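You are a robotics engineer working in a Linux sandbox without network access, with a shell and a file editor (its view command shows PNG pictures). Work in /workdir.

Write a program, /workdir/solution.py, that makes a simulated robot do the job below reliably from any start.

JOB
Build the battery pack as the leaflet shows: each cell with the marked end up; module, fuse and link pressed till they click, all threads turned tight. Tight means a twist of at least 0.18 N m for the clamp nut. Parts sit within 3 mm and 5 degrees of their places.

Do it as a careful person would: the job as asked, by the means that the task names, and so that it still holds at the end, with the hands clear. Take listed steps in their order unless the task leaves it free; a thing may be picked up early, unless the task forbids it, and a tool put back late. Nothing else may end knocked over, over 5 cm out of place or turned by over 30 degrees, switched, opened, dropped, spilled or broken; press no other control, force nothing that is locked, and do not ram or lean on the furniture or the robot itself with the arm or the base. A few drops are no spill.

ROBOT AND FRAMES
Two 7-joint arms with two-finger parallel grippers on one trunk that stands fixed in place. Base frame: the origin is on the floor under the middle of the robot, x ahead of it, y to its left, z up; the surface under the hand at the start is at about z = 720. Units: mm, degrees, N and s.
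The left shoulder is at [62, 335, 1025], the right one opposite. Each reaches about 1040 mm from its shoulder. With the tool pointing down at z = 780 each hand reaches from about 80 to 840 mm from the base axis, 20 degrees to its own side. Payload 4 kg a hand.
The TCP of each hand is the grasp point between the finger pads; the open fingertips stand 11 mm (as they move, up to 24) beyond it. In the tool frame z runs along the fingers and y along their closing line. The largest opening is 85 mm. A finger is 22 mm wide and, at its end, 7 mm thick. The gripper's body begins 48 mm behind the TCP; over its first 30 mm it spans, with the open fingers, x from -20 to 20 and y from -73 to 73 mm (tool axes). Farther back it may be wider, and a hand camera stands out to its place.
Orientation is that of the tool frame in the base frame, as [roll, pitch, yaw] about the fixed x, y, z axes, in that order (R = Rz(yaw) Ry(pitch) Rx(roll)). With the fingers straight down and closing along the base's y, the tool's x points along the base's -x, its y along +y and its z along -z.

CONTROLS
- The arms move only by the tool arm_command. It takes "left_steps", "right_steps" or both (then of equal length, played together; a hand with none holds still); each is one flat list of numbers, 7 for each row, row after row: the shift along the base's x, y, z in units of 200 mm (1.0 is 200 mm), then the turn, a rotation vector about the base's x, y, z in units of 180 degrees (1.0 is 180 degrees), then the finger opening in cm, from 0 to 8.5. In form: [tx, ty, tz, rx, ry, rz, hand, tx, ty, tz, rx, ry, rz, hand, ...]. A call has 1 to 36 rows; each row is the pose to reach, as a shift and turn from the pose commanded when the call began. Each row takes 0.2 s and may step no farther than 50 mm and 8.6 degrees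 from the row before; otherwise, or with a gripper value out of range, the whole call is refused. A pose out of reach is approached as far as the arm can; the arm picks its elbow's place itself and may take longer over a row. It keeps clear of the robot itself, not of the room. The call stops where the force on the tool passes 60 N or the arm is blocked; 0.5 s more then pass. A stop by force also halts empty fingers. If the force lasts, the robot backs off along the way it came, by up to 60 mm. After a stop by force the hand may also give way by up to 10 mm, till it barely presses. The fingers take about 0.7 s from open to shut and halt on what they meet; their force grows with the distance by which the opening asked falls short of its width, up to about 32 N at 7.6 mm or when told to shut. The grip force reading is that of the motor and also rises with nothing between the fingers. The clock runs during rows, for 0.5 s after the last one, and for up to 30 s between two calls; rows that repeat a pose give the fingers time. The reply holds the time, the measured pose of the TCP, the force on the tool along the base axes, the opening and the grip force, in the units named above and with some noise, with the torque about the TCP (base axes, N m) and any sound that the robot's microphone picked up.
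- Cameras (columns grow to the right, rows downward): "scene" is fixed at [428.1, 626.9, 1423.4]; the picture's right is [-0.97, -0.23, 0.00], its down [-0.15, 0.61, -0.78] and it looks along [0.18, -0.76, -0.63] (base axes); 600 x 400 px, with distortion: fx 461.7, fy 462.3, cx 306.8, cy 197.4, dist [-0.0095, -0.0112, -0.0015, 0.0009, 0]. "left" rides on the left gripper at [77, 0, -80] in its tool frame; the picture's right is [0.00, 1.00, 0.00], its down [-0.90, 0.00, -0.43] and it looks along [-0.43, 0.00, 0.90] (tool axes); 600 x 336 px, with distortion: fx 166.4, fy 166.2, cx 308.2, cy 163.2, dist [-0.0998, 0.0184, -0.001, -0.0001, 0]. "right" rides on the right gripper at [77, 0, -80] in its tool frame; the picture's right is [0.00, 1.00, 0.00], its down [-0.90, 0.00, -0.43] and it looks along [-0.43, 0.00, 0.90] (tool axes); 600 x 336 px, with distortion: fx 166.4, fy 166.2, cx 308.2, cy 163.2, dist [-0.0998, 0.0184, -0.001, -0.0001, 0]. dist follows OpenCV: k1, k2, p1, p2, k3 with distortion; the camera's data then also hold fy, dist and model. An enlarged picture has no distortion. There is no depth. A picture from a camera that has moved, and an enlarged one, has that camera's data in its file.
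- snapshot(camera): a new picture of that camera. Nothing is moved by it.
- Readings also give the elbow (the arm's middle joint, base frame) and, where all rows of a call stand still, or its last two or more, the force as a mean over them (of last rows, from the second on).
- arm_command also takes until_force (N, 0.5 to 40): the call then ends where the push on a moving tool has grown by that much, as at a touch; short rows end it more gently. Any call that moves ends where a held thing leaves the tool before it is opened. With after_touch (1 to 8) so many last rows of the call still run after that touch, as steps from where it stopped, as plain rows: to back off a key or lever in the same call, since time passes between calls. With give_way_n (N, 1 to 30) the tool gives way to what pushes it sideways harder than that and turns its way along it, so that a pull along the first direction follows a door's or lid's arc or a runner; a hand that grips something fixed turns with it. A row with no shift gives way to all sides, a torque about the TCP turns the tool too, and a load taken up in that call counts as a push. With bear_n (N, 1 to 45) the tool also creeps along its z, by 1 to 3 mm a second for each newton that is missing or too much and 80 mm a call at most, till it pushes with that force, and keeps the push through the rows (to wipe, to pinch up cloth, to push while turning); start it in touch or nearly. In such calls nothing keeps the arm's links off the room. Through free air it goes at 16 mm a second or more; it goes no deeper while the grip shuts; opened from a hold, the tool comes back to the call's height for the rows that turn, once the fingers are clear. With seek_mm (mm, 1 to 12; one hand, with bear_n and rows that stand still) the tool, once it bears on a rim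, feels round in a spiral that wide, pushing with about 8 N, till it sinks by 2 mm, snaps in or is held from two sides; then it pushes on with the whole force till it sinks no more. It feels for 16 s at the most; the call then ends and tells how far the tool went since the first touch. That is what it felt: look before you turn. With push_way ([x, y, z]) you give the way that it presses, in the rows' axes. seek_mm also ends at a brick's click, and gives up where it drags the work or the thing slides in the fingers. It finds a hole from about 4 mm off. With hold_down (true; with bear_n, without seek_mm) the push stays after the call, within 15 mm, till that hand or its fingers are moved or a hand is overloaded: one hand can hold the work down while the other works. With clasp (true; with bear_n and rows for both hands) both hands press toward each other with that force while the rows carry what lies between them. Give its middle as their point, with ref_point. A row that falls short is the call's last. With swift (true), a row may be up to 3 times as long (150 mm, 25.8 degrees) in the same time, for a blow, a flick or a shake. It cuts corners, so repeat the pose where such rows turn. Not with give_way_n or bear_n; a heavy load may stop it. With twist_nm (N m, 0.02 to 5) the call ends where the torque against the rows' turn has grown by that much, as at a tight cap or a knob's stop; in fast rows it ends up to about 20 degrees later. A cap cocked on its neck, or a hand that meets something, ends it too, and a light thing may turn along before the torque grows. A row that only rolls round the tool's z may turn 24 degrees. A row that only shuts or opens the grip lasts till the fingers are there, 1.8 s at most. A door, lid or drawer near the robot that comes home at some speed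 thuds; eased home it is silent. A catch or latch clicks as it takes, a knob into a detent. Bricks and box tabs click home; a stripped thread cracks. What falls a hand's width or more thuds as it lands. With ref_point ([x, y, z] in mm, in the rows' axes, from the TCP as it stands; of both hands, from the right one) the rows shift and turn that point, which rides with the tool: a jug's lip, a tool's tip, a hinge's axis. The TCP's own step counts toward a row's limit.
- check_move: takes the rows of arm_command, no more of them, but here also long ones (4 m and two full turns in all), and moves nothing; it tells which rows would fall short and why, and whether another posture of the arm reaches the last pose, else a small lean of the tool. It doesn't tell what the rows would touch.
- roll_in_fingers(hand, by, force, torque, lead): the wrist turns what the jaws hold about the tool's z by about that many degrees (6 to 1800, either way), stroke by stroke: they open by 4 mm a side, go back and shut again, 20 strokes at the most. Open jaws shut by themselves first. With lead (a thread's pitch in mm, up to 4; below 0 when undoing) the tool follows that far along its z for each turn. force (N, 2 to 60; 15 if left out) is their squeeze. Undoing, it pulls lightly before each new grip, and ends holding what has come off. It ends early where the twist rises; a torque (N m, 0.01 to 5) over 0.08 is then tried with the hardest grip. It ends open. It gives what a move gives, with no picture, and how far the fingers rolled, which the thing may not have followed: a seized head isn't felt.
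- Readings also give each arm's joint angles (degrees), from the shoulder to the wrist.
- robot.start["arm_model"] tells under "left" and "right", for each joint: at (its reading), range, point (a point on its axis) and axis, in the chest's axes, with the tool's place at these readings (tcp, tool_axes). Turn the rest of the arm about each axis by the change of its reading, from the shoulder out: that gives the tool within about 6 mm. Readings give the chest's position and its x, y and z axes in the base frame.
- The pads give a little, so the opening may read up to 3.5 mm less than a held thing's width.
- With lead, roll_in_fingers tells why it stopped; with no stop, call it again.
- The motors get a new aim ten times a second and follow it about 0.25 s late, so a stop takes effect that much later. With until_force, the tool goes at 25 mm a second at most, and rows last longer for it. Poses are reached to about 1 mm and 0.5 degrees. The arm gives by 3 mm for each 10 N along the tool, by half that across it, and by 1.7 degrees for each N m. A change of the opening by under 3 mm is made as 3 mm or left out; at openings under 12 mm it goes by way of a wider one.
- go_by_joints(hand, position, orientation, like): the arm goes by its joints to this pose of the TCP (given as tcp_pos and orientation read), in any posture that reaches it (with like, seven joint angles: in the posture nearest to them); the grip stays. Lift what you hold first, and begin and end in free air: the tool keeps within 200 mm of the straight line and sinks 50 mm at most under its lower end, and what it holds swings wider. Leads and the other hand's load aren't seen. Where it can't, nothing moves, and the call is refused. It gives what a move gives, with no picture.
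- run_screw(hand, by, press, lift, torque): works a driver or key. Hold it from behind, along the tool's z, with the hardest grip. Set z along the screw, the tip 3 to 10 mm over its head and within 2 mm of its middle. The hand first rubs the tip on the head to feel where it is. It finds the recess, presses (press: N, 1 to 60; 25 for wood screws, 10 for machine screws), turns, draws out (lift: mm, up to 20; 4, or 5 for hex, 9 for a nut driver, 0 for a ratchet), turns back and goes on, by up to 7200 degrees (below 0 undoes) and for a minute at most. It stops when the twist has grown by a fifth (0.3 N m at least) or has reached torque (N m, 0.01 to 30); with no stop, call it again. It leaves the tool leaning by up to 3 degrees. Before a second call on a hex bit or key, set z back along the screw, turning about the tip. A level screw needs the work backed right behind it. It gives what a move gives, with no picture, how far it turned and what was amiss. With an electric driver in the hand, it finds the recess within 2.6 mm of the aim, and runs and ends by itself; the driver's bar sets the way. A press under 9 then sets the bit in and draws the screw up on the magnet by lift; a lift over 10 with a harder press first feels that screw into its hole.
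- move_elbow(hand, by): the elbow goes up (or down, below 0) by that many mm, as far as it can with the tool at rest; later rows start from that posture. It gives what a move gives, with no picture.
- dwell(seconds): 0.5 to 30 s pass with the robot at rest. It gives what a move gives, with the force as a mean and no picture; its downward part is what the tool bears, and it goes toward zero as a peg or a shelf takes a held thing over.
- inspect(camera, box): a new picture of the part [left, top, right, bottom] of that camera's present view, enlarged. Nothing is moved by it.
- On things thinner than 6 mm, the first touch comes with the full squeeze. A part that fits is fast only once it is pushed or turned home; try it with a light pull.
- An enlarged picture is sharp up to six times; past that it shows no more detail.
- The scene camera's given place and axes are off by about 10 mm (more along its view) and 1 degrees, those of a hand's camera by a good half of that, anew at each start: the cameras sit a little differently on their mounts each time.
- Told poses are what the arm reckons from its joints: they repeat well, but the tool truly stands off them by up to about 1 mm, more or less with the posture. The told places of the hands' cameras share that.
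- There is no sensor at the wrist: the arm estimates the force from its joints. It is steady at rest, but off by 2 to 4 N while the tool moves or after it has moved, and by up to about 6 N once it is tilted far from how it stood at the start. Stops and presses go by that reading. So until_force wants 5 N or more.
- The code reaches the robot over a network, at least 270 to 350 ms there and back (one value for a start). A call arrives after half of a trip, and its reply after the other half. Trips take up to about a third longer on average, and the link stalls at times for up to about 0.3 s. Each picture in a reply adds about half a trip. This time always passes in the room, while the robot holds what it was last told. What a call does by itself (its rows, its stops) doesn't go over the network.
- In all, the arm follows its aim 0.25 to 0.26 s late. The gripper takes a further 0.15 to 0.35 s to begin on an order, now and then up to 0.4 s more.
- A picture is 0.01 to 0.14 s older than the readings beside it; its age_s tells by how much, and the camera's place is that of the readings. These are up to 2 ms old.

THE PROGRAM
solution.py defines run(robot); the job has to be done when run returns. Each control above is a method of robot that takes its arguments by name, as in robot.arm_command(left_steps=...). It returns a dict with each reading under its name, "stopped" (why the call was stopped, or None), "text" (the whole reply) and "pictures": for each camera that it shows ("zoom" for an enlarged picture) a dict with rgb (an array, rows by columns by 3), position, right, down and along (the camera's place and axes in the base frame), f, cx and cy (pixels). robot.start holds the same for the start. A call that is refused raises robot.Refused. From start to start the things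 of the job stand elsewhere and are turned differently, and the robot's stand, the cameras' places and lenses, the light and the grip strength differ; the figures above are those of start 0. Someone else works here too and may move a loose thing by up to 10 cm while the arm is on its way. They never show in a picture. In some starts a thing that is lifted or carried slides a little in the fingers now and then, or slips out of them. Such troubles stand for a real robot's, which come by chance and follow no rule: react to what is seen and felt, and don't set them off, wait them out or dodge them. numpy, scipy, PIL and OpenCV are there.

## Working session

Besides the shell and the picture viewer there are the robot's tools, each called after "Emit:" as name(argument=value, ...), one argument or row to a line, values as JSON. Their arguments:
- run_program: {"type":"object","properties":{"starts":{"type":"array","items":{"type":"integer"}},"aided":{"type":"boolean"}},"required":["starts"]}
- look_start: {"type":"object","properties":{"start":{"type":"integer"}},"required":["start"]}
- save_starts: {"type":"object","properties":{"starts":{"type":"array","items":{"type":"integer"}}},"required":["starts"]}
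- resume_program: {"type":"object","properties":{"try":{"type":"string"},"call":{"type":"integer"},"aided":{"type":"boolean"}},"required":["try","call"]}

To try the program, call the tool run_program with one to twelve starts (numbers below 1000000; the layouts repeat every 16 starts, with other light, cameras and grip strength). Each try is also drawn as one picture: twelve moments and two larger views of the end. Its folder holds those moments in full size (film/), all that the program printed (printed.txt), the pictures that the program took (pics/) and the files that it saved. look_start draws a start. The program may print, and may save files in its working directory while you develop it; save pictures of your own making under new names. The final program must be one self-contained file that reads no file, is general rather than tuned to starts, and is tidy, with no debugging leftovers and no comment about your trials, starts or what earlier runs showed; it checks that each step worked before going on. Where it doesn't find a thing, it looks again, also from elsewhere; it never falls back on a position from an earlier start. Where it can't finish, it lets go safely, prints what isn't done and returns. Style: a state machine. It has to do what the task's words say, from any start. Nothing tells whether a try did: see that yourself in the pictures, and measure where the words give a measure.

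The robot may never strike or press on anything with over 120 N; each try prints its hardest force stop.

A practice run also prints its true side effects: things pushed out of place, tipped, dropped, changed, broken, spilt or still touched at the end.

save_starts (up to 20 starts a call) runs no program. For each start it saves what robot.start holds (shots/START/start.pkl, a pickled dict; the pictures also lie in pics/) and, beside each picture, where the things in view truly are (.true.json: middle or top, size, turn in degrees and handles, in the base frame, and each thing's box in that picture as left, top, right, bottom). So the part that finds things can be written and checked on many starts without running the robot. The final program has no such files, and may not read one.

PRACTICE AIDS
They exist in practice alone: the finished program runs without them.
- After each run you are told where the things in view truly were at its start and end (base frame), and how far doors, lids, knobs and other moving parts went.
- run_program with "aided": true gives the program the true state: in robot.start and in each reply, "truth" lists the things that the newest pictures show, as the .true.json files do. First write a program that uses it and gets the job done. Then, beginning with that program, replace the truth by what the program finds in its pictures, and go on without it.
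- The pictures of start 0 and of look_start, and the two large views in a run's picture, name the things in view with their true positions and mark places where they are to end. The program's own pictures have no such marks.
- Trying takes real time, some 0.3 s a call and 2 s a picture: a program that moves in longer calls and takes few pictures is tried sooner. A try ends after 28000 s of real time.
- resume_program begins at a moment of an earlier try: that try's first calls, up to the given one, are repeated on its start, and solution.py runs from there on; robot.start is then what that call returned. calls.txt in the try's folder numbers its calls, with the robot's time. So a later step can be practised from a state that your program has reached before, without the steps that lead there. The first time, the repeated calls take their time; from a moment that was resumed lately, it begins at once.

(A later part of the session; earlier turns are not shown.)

```bash
cd /workdir; cat src/d_hand.py src/f_world.py
```

```text
# ---------------------------------------------------------------- one arm with its gripper and camera

UPPER_ARM, FOREARM, WRIST_TO_TCP = 420.8, 314.4, 309.5
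LONGEST_REACH = 727.0
ELBOW_SWINGS = np.arange(0.0, 61.0, 10.0)
ROW_SHIFT, ROW_TURN, MOST_ROWS = 45.0, 8.0, 36
# A hand that pushes down gives like a spring, upward and away from its shoulder.
STIFFNESS, SLANT = 1.6, 0.45


def swing_and_twist(pose):
    """The tool's tilt from straight down as a rotation vector, and its turn about its own axis."""
    tilt = unit(np.cross(-UP, pose[:3, 2])) * angle(-UP, pose[:3, 2])
    upright = stepped(pose, np.r_[0, 0, 0, -tilt])
    return tilt, heading(upright) + 180


class Hand:
    def __init__(self, robot, name):
        self.robot, self.name = robot, name
        self.side = 1 if name == "left" else -1
        self.shoulder = np.array([62.0, 335.0 * self.side, 1025.0])
        self.reply = robot.start
        self.aim = self.told_pose       # the pose last commanded
        self.opening = min(self.width, 85.0)
        self.camera = Camera(robot.start["pictures"][name], self.aim)
        self.calibrated = False
        self.clicked = False
        self.shunned = []               # tool poses at which something went wrong

    def call(self, control, **arguments):
        reply = getattr(self.robot, control)(**arguments)
        self.clicked |= bool(re.search("heard:.*(click|snap)", reply["text"]))
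        return reply

    def reading(self, key):
        return self.reply[f"{self.name}_{key}"]

    @property
    def told_pose(self):
        return frame(*self.reading("tcp_pos"), *self.reading("orientation"))

    @property
    def pose(self):
        return shifted(self.told_pose, UP * self.camera.rise)

    @property
    def width(self):
        return self.reading("width")

    # -- what the arm can reach

    def wrist_joints(self, poses):
        """Reach, and joints 5 to 7 for each swing of the elbow, at each of these tool poses."""
        along, closing = poses[:, None, :3, 2], poses[:, None, :3, 1]
        arm = poses[:, None, :3, 3] - WRIST_TO_TCP * along - self.shoulder
        reach = norm(arm, axis=-1, keepdims=True)
        way, length = arm / reach, np.clip(reach, 150, UPPER_ARM + FOREARM - 1)
        outward = self.side * unit(np.cross(UP, way))
        swings = np.radians(ELBOW_SWINGS)[:, None]
        aside = np.cos(swings) * self.side * np.cross(way, outward) + np.sin(swings) * outward
        ahead = (length ** 2 + UPPER_ARM ** 2 - FOREARM ** 2) / (2 * length)
        elbow = ahead * way + np.sqrt(UPPER_ARM ** 2 - ahead ** 2) * aside
        forearm = unit(length * way - elbow)
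        hinge = unit(np.cross(forearm, along))
        return (reach[:, 0, 0], angle_about(forearm, unit(np.cross(elbow, forearm)), hinge),
                angle(forearm, along), self.side * angle_about(along, hinge, -closing))

    def strain(self, poses, unwound=False):
        """How awkward each pose is for the arm: 0 is easy, 1 is near a limit, over 4 out of reach."""
        reach, fifth, sixth, seventh = self.wrist_joints(np.asarray(poses))
        if unwound:
            seventh = np.unwrap(seventh, period=360, axis=0)
            seventh += 360 * np.round((self.reading("joint angles")[6] - seventh[0]) / 360)
        wrist = (excess(np.abs(fifth), 80, 40) + excess(-sixth, -40, 12) + excess(sixth, 100, 7)
                 + excess(np.abs(seventh), 140, 15) + (ELBOW_SWINGS / 80) ** 2)
        stretch = excess(reach, 560, 250) + excess(reach, 690, 30) + excess(reach, 722, 3) + excess(-reach, -330, 35)
        return wrist.min(axis=1) + stretch + excess(-self.side * np.asarray(poses)[:, 1, 3], 90, 130)

    def misgivings(self, poses):
        """A penalty for each pose that is like one at which something went wrong."""
        return sum(0.8 * ((norm(poses[:, :3, 3] - bad[:3, 3], axis=1) < 10) & (dot(poses[:, :3, 0], bad[:3, 0]) > 0.94))
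                   for bad in self.shunned)

    def within_reach(self, pose, most=LONGEST_REACH - 10):
        """The pose, drawn toward the shoulder at its height as far as the reach demands."""
        arm = pose[:3, 3] - WRIST_TO_TCP * pose[:3, 2] - self.shoulder
        over = norm(arm[:2]) - np.sqrt(max(most ** 2 - arm[2] ** 2, 1))
        return shifted(pose, -max(over, 0) * unit(arm * [1, 1, 0]))

    def can_follow(self, poses):
        every = int(np.ceil(len(poses) / MOST_ROWS))
        return "fall short" not in self.call("check_move", **self.rows(poses[::-every][::-1]))["text"]

    # -- moving

    def rows(self, poses):
        rows, last = [], np.zeros(3)
        for pose in poses:
            shift, turn = np.split(step_between(self.aim, pose), 2)
            last = min(turn, turn - 360 * unit(turn), key=lambda turn: norm(turn - last))
            rows += [*shift / 200, *last / 180, self.opening / 10]
        return {f"{self.name}_steps": [float(value) for value in rows]}

    def follow(self, poses, **options):
        """Plays the poses as rows. Returns why the arm stopped, or None."""
        for first in range(0, len(poses), MOST_ROWS):
            part = poses[first:first + MOST_ROWS]
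            self.reply = self.call("arm_command", **self.rows(part), **options)
            stopped = self.reply["stopped"]
            if stopped:
                way = unit((part[-1] - self.aim)[:3, 3])
                reached = shifted(self.aim, way * dot(way, (self.pose - self.aim)[:3, 3]))
                self.aim = reached if "row's line" in stopped else self.pose
                return stopped
            self.aim = part[-1]
        return None

    def use(self, control, **arguments):
        self.reply = self.call(control, hand=self.name, **arguments)
        self.aim = self.pose

    @staticmethod
    def line(start, goal, shift=ROW_SHIFT):
        step = step_between(start, goal)
        count = max(1, int(np.ceil(max(norm(step[:3]) / shift, norm(step[3:]) / ROW_TURN))))
        return [stepped(start, step * (row + 1) / count) for row in range(count)]

    def play(self, poses):
        """Follows poses through free air, where the readings also tell what has truly been commanded."""
        stopped = self.follow(poses)
        if stopped:
            raise Setback(f"the {self.name} arm was held up: {stopped}")
        error = step_between(self.aim, self.pose)
        self.aim = stepped(self.aim, error * (1 if norm(error) > 2.5 else 0.35))

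    def move(self, goal, shift=ROW_SHIFT):
        """A straight move through free air."""
        self.play(self.line(self.aim, goal, shift))

    def lift(self, height):
        self.move(self.within_reach(shifted(self.aim, UP * height), LONGEST_REACH), 8)

    def feel(self, goal, force=8, shift=4.5):
        """A slow straight move that ends at a touch. Tells whether there was one."""
        return bool(self.follow(self.line(self.aim, goal, shift), until_force=force))

    def bear(self, force, seconds, slant=SLANT, **options):
        """Pushes down with this force; with the slant, the push has no sideways part. Tells whether it was stopped."""
        way = -UP - slant * unit((self.aim[:3, 3] - self.shoulder) * [1, 1, 0])
        if self.follow([self.aim] * round(seconds * 5), bear_n=force, push_way=unit(way).tolist(), **options):
            return True
        sprung = self.reading("force")[2] / (STIFFNESS * (1 - SLANT * slant))
        self.aim = shifted(self.aim, way * (self.aim[2, 3] - self.pose[2, 3] + sprung))
        return False

    def ease(self):
        """Takes the push off and leaves the tool where it stands."""
        self.follow(self.line(self.aim, self.pose, 5))

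    def press(self, forces):
        """Pushes with one force after the other till there is a click."""
        for force in forces:
            if not self.clicked:
                self.bear(force, 3)
        self.ease()

    def set_opening(self, opening):
        self.opening = float(np.clip(opening, 0, 85))
        self.follow([self.aim])

    def routes(self, goal, floor, load):
        """Paths to the goal on which gripper and load cross above the floor, the easiest first."""
        points = np.vstack([box_corners(gripper_boxes(max(self.opening, self.width))), load])
        tilt, twist = swing_and_twist(self.aim)
        last_tilt, last_twist = swing_and_twist(goal)
        turn = (last_twist - twist + 180) % 360 - 180
        step, found = goal[:3, 3] - self.aim[:3, 3], []
        for turn in (turn, turn - np.copysign(360, turn)):
            count = int(np.ceil(max(norm(step) / 40, np.hypot(turn, norm(last_tilt - tilt)) / 7.5, 1)))
            path = [self.aim]
            for share in np.linspace(0, 1, count + 1):
                pose = pointing(self.aim[:3, 3] + share * step, twist + share * turn)
                pose = stepped(pose, np.r_[0, 0, 0, tilt + share * (last_tilt - tilt)])
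                pose = shifted(pose, UP * max(floor - apply(pose, points)[:, 2].min(), 0))
                path += self.line(path[-1], self.within_reach(pose, LONGEST_REACH), 30 if share == 0 else ROW_SHIFT)
            path += self.line(path[-1], goal, 20)
            found.append((self.strain(path, unwound=True).max() + count / 30, path[1:]))
        return [path for _, path in sorted(found, key=lambda route: route[0])]

    def travel(self, goal, floor, load=NO_LOAD):
        """Goes up, across and down to the goal; by way of home if the arm's posture allows no other route."""
        path = next(filter(self.can_follow, self.routes(goal, floor, load)), None)
        if not path:
            self.back_off()
            self.go_home()
            path = next(filter(self.can_follow, self.routes(goal, floor, load)), None)
        if not path:
            self.shunned.append(goal)
            raise Setback(f"the {self.name} arm has no way to {goal[:3, 3].round()}")
        self.play(path + [goal] * 2)

    def back_off(self):
        """Goes up and toward the robot, well clear of the bench."""
        x, _, z = self.aim[:3, 3]
        self.move(self.within_reach(shifted(self.aim, UP * max(900 - z, 0))), 20)
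        self.move(self.within_reach(shifted(self.aim, (min(520 - x, 0), 0, max(1000 - self.aim[2, 3], 0)))))

    def go_home(self):
        self.use("go_by_joints", position=[480, 330 * self.side, 1040], orientation=[180, 0, 180 + 40 * self.side],
                 like=[-15, 30, -20, 80, 10, 75, 120])

    # -- looking

    def viewpoint(self, target, yaw, lean, height, aside=10.0):
        """Tool pose at this height from which the target lies that many degrees off the camera's axis."""
        pose = pointing((0, 0, height), yaw, lean)
        eye = pose @ self.camera.on_tool
        sight = (eye @ frame(roll=aside))[:3, 2]
        spot = eye[:3, 3] + sight * (target[2] - eye[2, 3]) / sight[2]
        return self.within_reach(shifted(pose, target - spot))

    def look(self, points=None):
        """An enlarged picture that takes in these points, or all that the fingers leave free."""
        box = [100, 0, 500, 225] if points is None else self.camera.box_round(self.pose, points)
        picture = self.call("inspect", camera=self.name, box=[float(edge) for edge in box])["pictures"]["zoom"]
        return View(picture, self.camera, self.width)



# ---------------------------------------------------------------- what is known, and what to move next

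class World:
    def __init__(self, hands):
        self.hands, self.seats, self.loose = hands, leaflet(), []
        self.bench = self.cradle = None
        self.ghosts = []        # parts that were not there on a closer look

    def pose_of(self, seat):
        return self.cradle.pose @ seat.pose

    def nut_of(self, hand):
        return next(seat for seat in self.seats if seat.side == hand.side)

    def built(self):
        return [self.cradle] + [Part(seat.kind, self.pose_of(seat)) for seat in self.seats if seat.filled]

    def obstacles(self, *without):
        parts = [part for part in self.built() + self.loose if part not in without]
        return np.vstack([self.bench.boards, self.bench.wood] + [part.points for part in parts])

    def take_stock(self, views, thorough):
        """Finds the fixed things and as many loose parts of each kind as there are empty seats."""
        self.bench, self.loose = Bench(views, self.cradle), []
        wanted = [seat.kind for seat in self.seats if not seat.filled]
        for kind in dict.fromkeys(wanted):
            found = find_loose(kind, views, self.bench, self.built(), wanted.count(kind), thorough)
            found.sort(key=lambda entry: 0.4 * self.doubts(entry[1]) - entry[0])
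            self.loose += [part for _, part in found[:wanted.count(kind)]]

    def doubts(self, part):
        return sum(ghost.kind is part.kind and norm(ghost.pose[:2, 3] - part.pose[:2, 3]) < 12 for ghost in self.ghosts)

    def lying_on(self, part):
        """The loose parts that would be lifted with this one."""
        def over(other):
            points = apply(inv(part.pose), other.points)
            return sum(np.sum(solid.depth(points - drop * part.pose[2, :3]) > 1.5) for drop in range(4, 30, 4)
                       for solid in part.kind.solids[:2])

        return [other for other in self.loose if other is not part and other.pose[2, 3] > part.pose[2, 3] - 3 and over(other) > 3]

    def lying_under(self, part):
        return next((other for other in self.loose if other is not part and part in self.lying_on(other)), None)

    def has_room(self, part, tool, width):
        return Planner(self.hands, part.kind, self.obstacles(part)).crowding(tool, width, RELEASE_STROKE) < np.inf

    def rest_for(self, kind, pose):
        """The usual rest of this kind that is nearest to the pose."""
        rests = [rest for rest in kind.rests if rest[0] % 90 == 0]
        return min(rests, key=lambda rest: (abs(rest[0] - angle(pose[:3, 2], UP)) // 20, rest[1]))

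    def move_aside(self, part, keep_free):
        """A move that takes a part to a free spot, clear of the given points."""
        planner = Planner(self.hands, part.kind, self.obstacles(part))
        picks = planner.holds(part.pose, PICK_STROKE)
        spots = Planner(self.hands, part.kind, np.vstack([planner.obstacles, keep_free]))
        return planner.staged(part, picks, spots.free_poses(self.bench, *self.rest_for(part.kind, part.pose)))

    def move_back(self, part, hold):
        """A move that brings a part from this hold to a free spot, or None."""
        planner = Planner(self.hands, part.kind, self.obstacles(part))
        rests = {pitch: height for pitch, height in part.kind.rests[::-1] if pitch % 90 == 0}
        for rests in (rests.items(), part.kind.falls):
            move = planner.staged(part, [hold], [pose for rest in rests for pose in planner.free_poses(self.bench, *rest)])
            if move:
                return move
        return None

    def next_move(self, seat):
        """The move that fills the seat or, if there is none, one that leads to it."""
        goal, kind = self.pose_of(seat), seat.kind
        parts = [part for part in self.loose if part.kind is kind]
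        if not parts:
            raise Setback(f"no loose {kind.name} is to be seen")
        free = [part for part in parts if not self.lying_on(part)]
        planners = {part: Planner(self.hands, kind, self.obstacles(part)) for part in free}
        picks = {part: planners[part].holds(part.pose, PICK_STROKE) for part in free}
        places = Planner(self.hands, kind, self.obstacles(*parts[:len(parts) == 1])).places(goal, seat.side)
        move = cheapest(Planner.direct(part, picks[part], places) for part in free)
        if kind is CELL and not move:
            turned = [part for part in free if part.pose[:3, 2] @ goal[:3, 2] < 0.5]
            same = len(free) - len(turned)
            move = not same and cheapest(planners[part].handed_over(part, picks[part], places) for part in turned)
        if move:
            move.seat, move.within = seat, inv(self.cradle.pose) @ move.place.pose
        if not move or move.cost > 6 and not move.meeting:
            rest = self.rest_for(kind, goal)
            easiest = sorted((part for part in free if picks[part] and (kind is not CELL or part.pose[:3, 2] @ goal[:3, 2] > -0.5)),
                             key=lambda part: picks[part][0].cost)
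            move = cheapest([move] + [planners[part].staged(part, picks[part], planners[part].free_poses(self.bench, *rest), places)
                                      for part in easiest[:1] if places])
        return move or self.clearing_move(parts, goal)

    def post_strain(self, cradle):
        """How hard it is for upright hands to reach both posts of a cradle at this pose."""
        return max(hand.strain(cradle @ shifted(self.nut_of(hand).pose, UP * 14) @ NUT.spins @ GRIPS[NUT][0].tool).min()
                   for hand in self.hands)

    def posts_too_far(self):
        return self.post_strain(self.cradle.pose) > 1

    def cradle_move(self):
        """A move that brings both posts under an upright hand, or clears its way; None if they are."""
        def gap(points, pose):
            return box_distance(np.array([[(-43, -120, -PLATE), (47, 120, 200)]]), apply(inv(pose), points))

        if not self.posts_too_far():
            return None
        now, strain = self.cradle.pose, self.post_strain
        options, least = [], min(8, gap(self.bench.wood, now) - 0.5)
        for shift in grid(spaced(-110, 0, 10), spaced(-60, 60, 10), [0]):
            way = [shifted(now, shift * share) for share in (0.3, 0.6, 1)]
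            if strain(way[-1]) < strain(now) - 0.3 and min(gap(self.bench.wood, pose) for pose in way) > least:
                blockers = [part for part in self.loose if min(gap(part.points, pose) for pose in way) < 8
                            or gap(part.points, way[-1]) < min(32, gap(part.points, now))]
                options.append((2 * strain(way[-1]) + norm(shift) / 50 + 0.7 * len(blockers), way, blockers))
        fixed = set()
        for _, way, blockers in sorted(options, key=lambda option: option[0]):
            if fixed.intersection(blockers):
                continue
            if blockers:
                move = self.move_aside(blockers[0], np.vstack([apply(pose, CRADLE.points) for pose in way]))
                fixed.add(blockers[0])
            else:
                around = np.vstack([self.obstacles(self.cradle), apply(now, CRADLE.solids[-3].corners)])
                planner = Planner(self.hands, CRADLE, around)
                move = planner.direct(self.cradle, planner.holds(now, PICK_STROKE),
                                      Planner(self.hands, CRADLE, self.bench.wood).holds(way[-1], PICK_STROKE))
            if move:
                return move
        return None

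    def fingertip_hold(self, hands, spots, extra=NO_LOAD):
        """How one of these hands can set its shut fingertips on one of these points, the earlier the better."""
        obstacles = np.vstack([self.obstacles(), extra])
        planner = Planner(hands, SPOT, obstacles[obstacles[:, 2] > spots[0][2] + 2])
        found = [(hold.cost + 0.15 * rank, hold)
                 for rank, spot in enumerate(spots) for hold in planner.holds(frame(*spot), 0)[:1]]
        if not found:
            raise Setback("no spot was found to press on")
        return min(found, key=lambda entry: entry[0])[1]

    def peeling_hold(self, holder, lower, upper, tool):
        """How a hand can hold the lower part down while the other hand, at the pose tool, lifts the upper."""
        across, along, _ = lower.kind.size / 2
        spots = grid(spaced(-across - 2, across + 2, 1.6), along * np.array([-0.79, -0.66, 0.66, 0.79]), [0])
        spots = apply(lower.pose, spots[np.argsort(np.abs(spots) @ (1, 0.05, 0))])
        free = cKDTree(upper.points[:, :2]).query(spots[:, :2])[0] > 12
        free &= holder.side * (spots[:, 1] - tool[1, 3]) > 40
        gripper = apply(tool, gripper_points(20, margin=6))
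        swept = [upper.points + UP * lift for lift in (5, 15, 25)] + [gripper + UP * lift for lift in (15, -40)]
        return self.fingertip_hold([holder], spots[free][:10], np.vstack(swept))

    def clearing_move(self, parts, goal):
        """A move that takes away what lies on or next to one of these parts."""
        for part in parts:
            tree = cKDTree(part.points[:, :2])
            gaps = {other: tree.query(other.points[:, :2])[0].min() for other in self.loose if other is not part}
            for other in self.lying_on(part) or sorted((other for other in gaps if gaps[other] < 35), key=gaps.get):
                move = self.move_aside(other, np.vstack([part.points, other.points]))
                if move:
                    return move
        raise Setback(f"no way was found to hold the {parts[0].kind.name}")
```

```bash
cd /workdir; cat src/e_plan.py src/c_zbench.py
```

```text
# ---------------------------------------------------------------- where the parts go and how they can be held

@dataclass(eq=False)
class Seat:
    name: str
    kind: Kind
    pose: np.ndarray        # in the cradle's frame
    entry: float            # the part first meets the pack this far above its seat
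    catch: float = 0.0      # and needs a firm push from this height on
    side: int = 0           # of the hand that has to fill it, if it matters
    filled: bool = False
    fast: bool = False      # whether its part has been pressed home or turned tight
    felt_home: int = 0      # how often a press found it at its depth but brought no click

    @property
    def done(self):
        return self.filled and (self.fast or self.kind in (CELL, CLAMP, STRIP))


def leaflet():
    """The seats in the leaflet's order; those of the nuts are where their threads begin."""
    cells = [Seat(f"cell {8 - slot} ({'plus' if slot % 2 else 'minus'} up)", CELL,
                  frame(ROW_X, SLOT_Y[slot], 32.3, pitch=0 if slot % 2 else 180), 24)
             for slot in (7, 5, 3, 1, 6, 4, 2, 0)]
    return cells + [Seat("clamp", CLAMP, frame(ROW_X, 0, 68.2), 13.3),
                    Seat("contact strip", STRIP, frame(ROW_X, 0, 70.3), 10.3),
                    Seat("right nut", NUT, frame(ROW_X, POSTS[0], 85.7), 3.2, side=-1),
                    Seat("left nut", NUT, frame(ROW_X, POSTS[1], 85.7), 3.2, side=1),
                    Seat("guard module", MODULE, frame(-25, 60, 9.5), 6.6, catch=3.7),
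                    Seat("fuse", FUSE, frame(-25, -12, 22), 11, catch=5),
                    Seat("link", LINK, frame(-25, -75, 22.2), 10, catch=3.5)]


@dataclass(eq=False)
class Grip:
    tool: np.ndarray        # in the part's frame
    width: float
    cost: float
    lean: float


def grips(width, lowest, depth, yaws, leans, cost=0.0, side=np.eye(4)):
    """Grips from above whose pads reach down to the lowest point and overlap the part by the depth."""
    pad = grid(spaced(-11, 11, 1), [0], tip_length(width) - spaced(0, 37, 1))
    found = []
    for yaw, lean in itertools.product(yaws, leans):
        points = apply(pointing((0, 0, 0), yaw, lean), pad)
        floor = points[:, 2].min()
        middle = points[points[:, 2] < floor + depth].mean(axis=0)
        tool = pointing(np.subtract(lowest, [middle[0], middle[1], floor]), yaw, lean)
        found.append(Grip(side @ tool, width, cost + (lean / 60) ** 2, lean))
    return found


SPOT = Kind("spot to press on", [], period=0)
LEANS = (0, -15, 15, -30, 30, -45, 45)
LYING = frame(pitch=-90)
GRIPS = {
    CELL: [grip for end in (frame(), frame(pitch=180)) for grip in (
        grips(18.4, (0, 0, 8.5), 24, [0], LEANS, side=end) + grips(18.4, (0, 0, 16.5), 16, [0], LEANS, 0.8, end)
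        + grips(18.4, (19, 0, -6.5), 16, [0, 180], [0], 2, end @ LYING))],
    CLAMP: [grip for y in (0, -25, 25, -50, 50, -75, 75) for grip in grips(26.5, (0, y, -10.5), 10.5, [90], LEANS, (y / 55) ** 2)],
    STRIP: grips(15, (0, 0, 2), 10, [0], LEANS) + grips(20, (0, 0, 2), 10, [90], LEANS, 0.3),
    NUT: grips(25, (0, 0, -6), 11, [0], LEANS),
    MODULE: [grip for x in (0, -4, 4, -8, 8) for grip in grips(24, (x, -6, 2.5), 6.5, [0, 180], LEANS, (x / 4.5) ** 2)]
    + grips(17, (0, -6, 2.5), 6.5, [90, 270], LEANS, 0.3) + grips(46, (0, 0, -6.5), 6.5, [0, 180], LEANS, 3),
    FUSE: grips(29, (1.5, 0, -2.6), 7, [0, 180], (0, -20, 20, -35, 35, -45, 45, -55, 55, -62, 62), side=LYING),
    LINK: grips(22, (1.5, 0, -4), 10, [0, 180], (0, -20, 20, -35, 35, -45, 45, -55, 55, -62, 62), side=LYING),
    CRADLE: grips(36, (-25, -12, 2.5), 10, [0], (0, 15, 30, 45)),
    SPOT: grips(0, (0, 0, 0), 1, [0], (0, -15, 15, -30, 30)),
}

TOO_COSTLY = 7.0
PICK_STROKE, RELEASE_STROKE = 9.0, 6.0
HOVER = 60.0


@dataclass
class Hold:
    """A hand holding a part that stands at a pose."""
    hand: Hand
    grip: Grip
    pose: np.ndarray
    cost: float

    @property
    def tool(self):
        return self.pose @ self.grip.tool


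@dataclass
class Move:
    """A part's way from where it lies to a seat, or else to a free spot on the mat."""
    part: Part
    pick: Hold
    place: Hold
    cost: float
    seat: Seat = None
    within: np.ndarray = None   # the part's pose in that seat, in the cradle's frame
    meeting: tuple = None       # the holds of the giving and the taking hand in a handover
    retreat: bool = False       # whether it only empties the hand after a setback


def cheapest(options):
    return min((option for option in options if option), key=lambda option: option.cost, default=None)


class Planner:
    """Chooses hands and grips for one kind of part among the given obstacles."""

    def __init__(self, hands, kind, obstacles):
        self.hands, self.kind, self.obstacles = hands, kind, obstacles
        self.tree = cKDTree(obstacles[:, :2])

    def crowding(self, tool, width, stroke):
        """A penalty for the little room that the gripper has here and on its way down."""
        boxes = gripper_boxes(width + stroke, stroke)
        corners = apply(tool, box_corners(boxes))
        if corners[:, 2].min() < TABLE + 1:
            return np.inf
        near = self.obstacles[np.all((self.obstacles > corners.min(axis=0) - 6) & (self.obstacles < corners.max(axis=0) + 6), axis=1)]
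        near, room = apply(inv(tool), near), 6.0
        for lift in (0, 12, 28, 55):
            points = near - lift * tool[2, :3]
            room = min(room, box_distance(boxes, points[np.all(np.abs(points - (25, 0, -140)) < (85, 82, 175), axis=1)]))
            if room < 0.8:
                return np.inf
        return excess(-room, -6, 3.3)

    def hold(self, hand, grip, poses, stroke, lift=HOVER):
        """The easiest of these poses at which the hand can have the part in this grip, or None."""
        tools = poses @ grip.tool
        upward = tools.copy()
        upward[:, 2, 3] += lift
        costs = (np.maximum(hand.strain(tools), hand.strain(upward)) + hand.misgivings(tools)
                 + excess(angle(tools[:, :3, 2], -UP), 58, 4) + (tools[:, 2, 1] / 0.45) ** 2)
        best = Hold(hand, grip, None, TOO_COSTLY)
        for which in np.argsort(costs):
            if costs[which] < best.cost - 0.05:
                cost = costs[which] + self.crowding(tools[which], grip.width, stroke)
                best = min(best, Hold(hand, grip, poses[which], cost), key=lambda hold: hold.cost)
        return best if best.pose is not None else None

    def holds(self, pose, stroke, like=None, lift=HOVER):
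        """The ways to hold the part at a pose, the easiest first; like limits them to some hands and grips."""
        pairs = [(hold.hand, hold.grip) for hold in like] if like is not None else itertools.product(self.hands, GRIPS[self.kind])
        found = [self.hold(hand, grip, pose @ self.kind.spins, stroke, lift) for hand, grip in pairs]
        return sorted(filter(None, found), key=lambda hold: hold.cost + hold.grip.cost)

    def places(self, pose, side):
        """The ways to hold the part in its seat; a nut has to be turned by the upright tool of its side."""
        if self.kind is NUT:
            return [hold for hold in self.holds(pose, PICK_STROKE, lift=14) if hold.grip.lean == 0 and hold.hand.side == side]
        return self.holds(pose, RELEASE_STROKE)

    @staticmethod
    def direct(part, picks, places):
        return cheapest(Move(part, pick, place, pick.cost + place.cost + pick.grip.cost) for pick in picks for place in places
                        if pick.hand is place.hand and pick.grip is place.grip)

    def handed_over(self, part, picks, places):
        """One hand picks a cell up and the other takes it by the free end."""
        pairs = [Move(part, pick, place, 3 + pick.cost + pick.grip.cost + place.cost + place.grip.cost)
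                 for pick in picks for place in places
                 if pick.hand is not place.hand and pick.grip.tool[2, 3] * place.grip.tool[2, 3] < 0]
        for move in sorted(pairs, key=lambda move: move.cost)[:12]:
            move.meeting = meet(move.pick, move.place)
            if move.meeting:
                return move
        return None

    def free_poses(self, bench, pitch, height, most=10):
        """Poses on the mat with room all round, within easy reach."""
        spots = bench.area(15, -25, -70, -25, -25)
        poses = [frame(*spot, TABLE + height, pitch=pitch, yaw=yaw) for spot in spots for yaw in (0, -25, 25)[:1 + 2 * self.kind.long]]
        spine = grid([0], spaced(-112, 112, 8) if self.kind.long else [0], [0])
        room = np.array([self.tree.query(apply(pose, spine)[:, :2])[0].min() for pose in poses])
        inside = np.array([np.all(np.abs(apply(inv(bench.pose) @ pose, spine)[:, :2]) < bench.half - 10) for pose in poses])
        merit = np.minimum(room, 55) - 0.05 * np.array([norm(pose[:2, 3] - (560, 0)) for pose in poses])
        chosen = []
        for which in np.argsort(-merit):
            if inside[which] and room[which] > 24 and all(norm(poses[which][:2, 3] - other[:2, 3]) > 50 for other in chosen):
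                chosen.append(poses[which])
        yaws = [0] if self.kind.long or not self.kind.period else range(0, 360, 30)
        return [stepped(pose, [0, 0, 0, 0, 0, yaw]) for pose in chosen[:most] for yaw in yaws]

    def staged(self, part, picks, stages, places=None):
        """Puts the part down at that stage from which it gets to its seat most easily."""
        moves = []
        for stage in stages:
            onward = self.direct(part, self.holds(stage, PICK_STROKE, places[:6]), places) if places else None
            move = (onward or not places) and self.direct(part, picks, self.holds(stage, PICK_STROKE, picks[:6]))
            if move:
                move.cost += 2 + (onward.cost if onward else 0)
                moves.append(move)
        return cheapest(moves)


def meet(pick, place):
    """Where in the air two hands can both hold a cell, or None."""
    giver_above = np.sign(pick.grip.tool[2, 3]) * pick.hand.side
    found = []
    for x, tilt, yaw in itertools.product((440, 500), (-30, -15, 0, 15, 30), (-20, 0, 20)):
        poses = frame(x, 0, 930, roll=tilt - 90 * giver_above, yaw=yaw) @ CELL.spins
        pair = []
        for hold in (pick, place):
            tools = poses @ hold.grip.tool
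            lowest = (tools @ np.c_[box_corners(gripper_boxes(30)), np.ones(128)].T)[:, 2].min(axis=1)
            costs = hold.hand.strain(tools) + excess(-lowest, -860, 10) + excess(tools[:, 2, 2], -0.3, 0.4)
            pair.append(Hold(hold.hand, hold.grip, poses[np.argmin(costs)], costs.min()))
        found.append(pair)
    boxes, skin = gripper_boxes(20 + PICK_STROKE, PICK_STROKE), gripper_points(20 + PICK_STROKE)
    for giver, taker in sorted(found, key=lambda pair: pair[0].cost + pair[1].cost):
        if giver.cost + taker.cost < 3 and box_distance(boxes, apply(inv(giver.tool) @ taker.tool, skin)) > 6:
            return giver, taker
    return None


# ---------------------------------------------------------------- the bench and what lies on it

@dataclass(eq=False)
class Part:
    kind: Kind
    pose: np.ndarray

    @property
    def points(self):
        return apply(self.pose, self.kind.points)


def count_colours(views, points, *groups):
    """For each group of colours, in how many views each point shows one of them."""
    colours = np.array([np.where(view.shows(points), view.colour_at(view.project(points)), HIDDEN) for view in views])
    return [np.isin(colours, [COLOUR_CODE[name] for name in group]).sum(axis=0) for group in groups]


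class Bench:
    """The blue mat, the boards that stand behind it, and the wooden things on and beside it."""

    def __init__(self, views, cradle):
        xs, ys = spaced(380, 920, 4), spaced(-760, 680, 4)
        floor = grid(xs, ys, [TABLE])
        blue, other = count_colours(views, floor, ["mat"], ["pale", "green"])
        mask = cv2.morphologyEx((blue > other).reshape(len(xs), -1).astype(np.uint8), cv2.MORPH_OPEN, np.ones((3, 3)))
        _, patches, sizes, _ = cv2.connectedComponentsWithStats(mask)
        self.mat = floor[(sizes[patches.ravel(), cv2.CC_STAT_AREA] > 250) & (mask.ravel() > 0)]
        if len(self.mat) < 1500:
            raise Setback("the mat was not seen")
        middle, sides, turn = cv2.minAreaRect(self.mat[:, :2].astype(np.float32))
        self.pose = frame(*middle, TABLE, yaw=(turn + 45) % 90 - 45)
        self.half = np.sort(sides) / 2 + 2
        boards = grid([self.half[0] + 18], spaced(-700, 700, 8), spaced(0, 280, 8))
        boards[:, 0] += np.minimum(0.3 * boards[:, 2], 32)
        self.boards, self.wood = apply(self.pose, boards), self.wooden_things(views, cradle)

    def area(self, gap, front, back, left, right):
        """Points all over the mat and these margins round it."""
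        across, along = self.half
        points = grid(spaced(-across - front, across + back, gap), spaced(-along - right, along + left, gap), [0])
        return apply(self.pose, points)[:, :2]

    def wooden_things(self, views, cradle):
        """Fills the room that looks wooden from all sides; only beside the mat is any of it tall."""
        columns, layers = self.area(2.5, 20, 10, 20, 170), []
        columns = columns[cKDTree(cradle.points[:, :2]).query(columns)[0] > 4]
        beside = apply(inv(self.pose), np.c_[columns, np.zeros(len(columns))])[:, 1] < -self.half[1] - 10
        for height in (4, 12.5, 19, 29, 42, 56, 70, 85, 100):
            points = np.c_[columns, np.full(len(columns), TABLE + height)]
            wood, blue, other = count_colours(views, points, ["wood"], ["mat"],
                                              ["green", "pale", "red", "yellow", "orange"])
            solid = (wood > 1 + 4 * blue + np.where(beside, 3, 0.7) * other) & (beside | (height < 35))
            solid[solid] = cKDTree(columns[solid]).query_ball_point(columns[solid], 6, return_length=True) > 5
            columns, beside = columns[solid], beside[solid]
            layers.append(points[solid])
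        return np.vstack(layers)

    def carve(self, view):
        """Drops the supposed wood through which a close view sees something blue."""
        self.wood = self.wood[count_colours([view], self.wood, ["mat", "blue"])[0] == 0]


def level_play(kind, pose, shift, turn):
    """Play along the table and about the vertical, unless such a turn would not show."""
    return [shift, shift, 0.1, 0.05, 0.05, turn if kind.period or abs(pose[2, 2]) < 0.98 else 0.05]


def resting_play(kind, pose):
    """How far a lying part may be from where the search has it; only some parts are found leaning."""
    return [6, 6, 3, 8, 8, 8] if any(pitch % 90 for pitch, _ in kind.rests) else level_play(kind, pose, 6, 8)


def settled(kind, pose):
    """The pose of a small part, set exactly into one of its rests if it is nearly so."""
    for pitch, height in [] if kind.long else kind.rests:
        rest = frame(*pose[:2, 3], TABLE + height, pitch=pitch, yaw=heading(pose @ frame(yaw=90)) - 90)
        step = step_between(pose, rest)
        if abs(step[2]) < 3 and norm(step[3:]) < (5 if pitch % 90 else 10):
            return rest
    return pose


def find_loose(kind, views, bench, known, most, thorough=False):
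    """Up to so many parts of a kind that are none of the known ones, with their scores, the likeliest first.

    A thorough search also covers the table beside the mat and the ways in which a fallen part lies.
    """
    beside = 110 * thorough
    area = bench.area(5 if kind.long else 3, 15, -25 if kind.long else 5, 15 + beside,
                      0 if kind.colour == "green" else 130 + beside)
    taken = [part.points[:, :2] for part in known if part.kind in (CRADLE, kind)]
    area = area[cKDTree(np.vstack(taken)).query(area)[0] > 6]
    guesses = []
    for rests, count in [(kind.rests, most + 4)] + [(kind.falls, 3)] * thorough:
        guesses += search(kind, views, area, [(TABLE + height, kind.turns(pitch)) for pitch, height in rests], count)
    fits = []
    for _, guess in guesses:
        pose, score, share = fit_part(kind, views, guess, resting_play(kind, guess), reach=12 if kind.long else 5)
        if score > 0.28 and share > 0.1:
            oddness = abs(pose[2, 2] ** 2 - np.cos(np.radians(kind.rests[0][0])) ** 2)
            fits.append((score + share - 0.2 * oddness, pose))
    found = []
    for score, pose in sorted(fits, key=lambda fit: -fit[0]):
        if all(norm(pose[:2, 3] - other.pose[:2, 3]) > 17 for _, other in found):
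            found.append((score, Part(kind, pose)))
    return found
```

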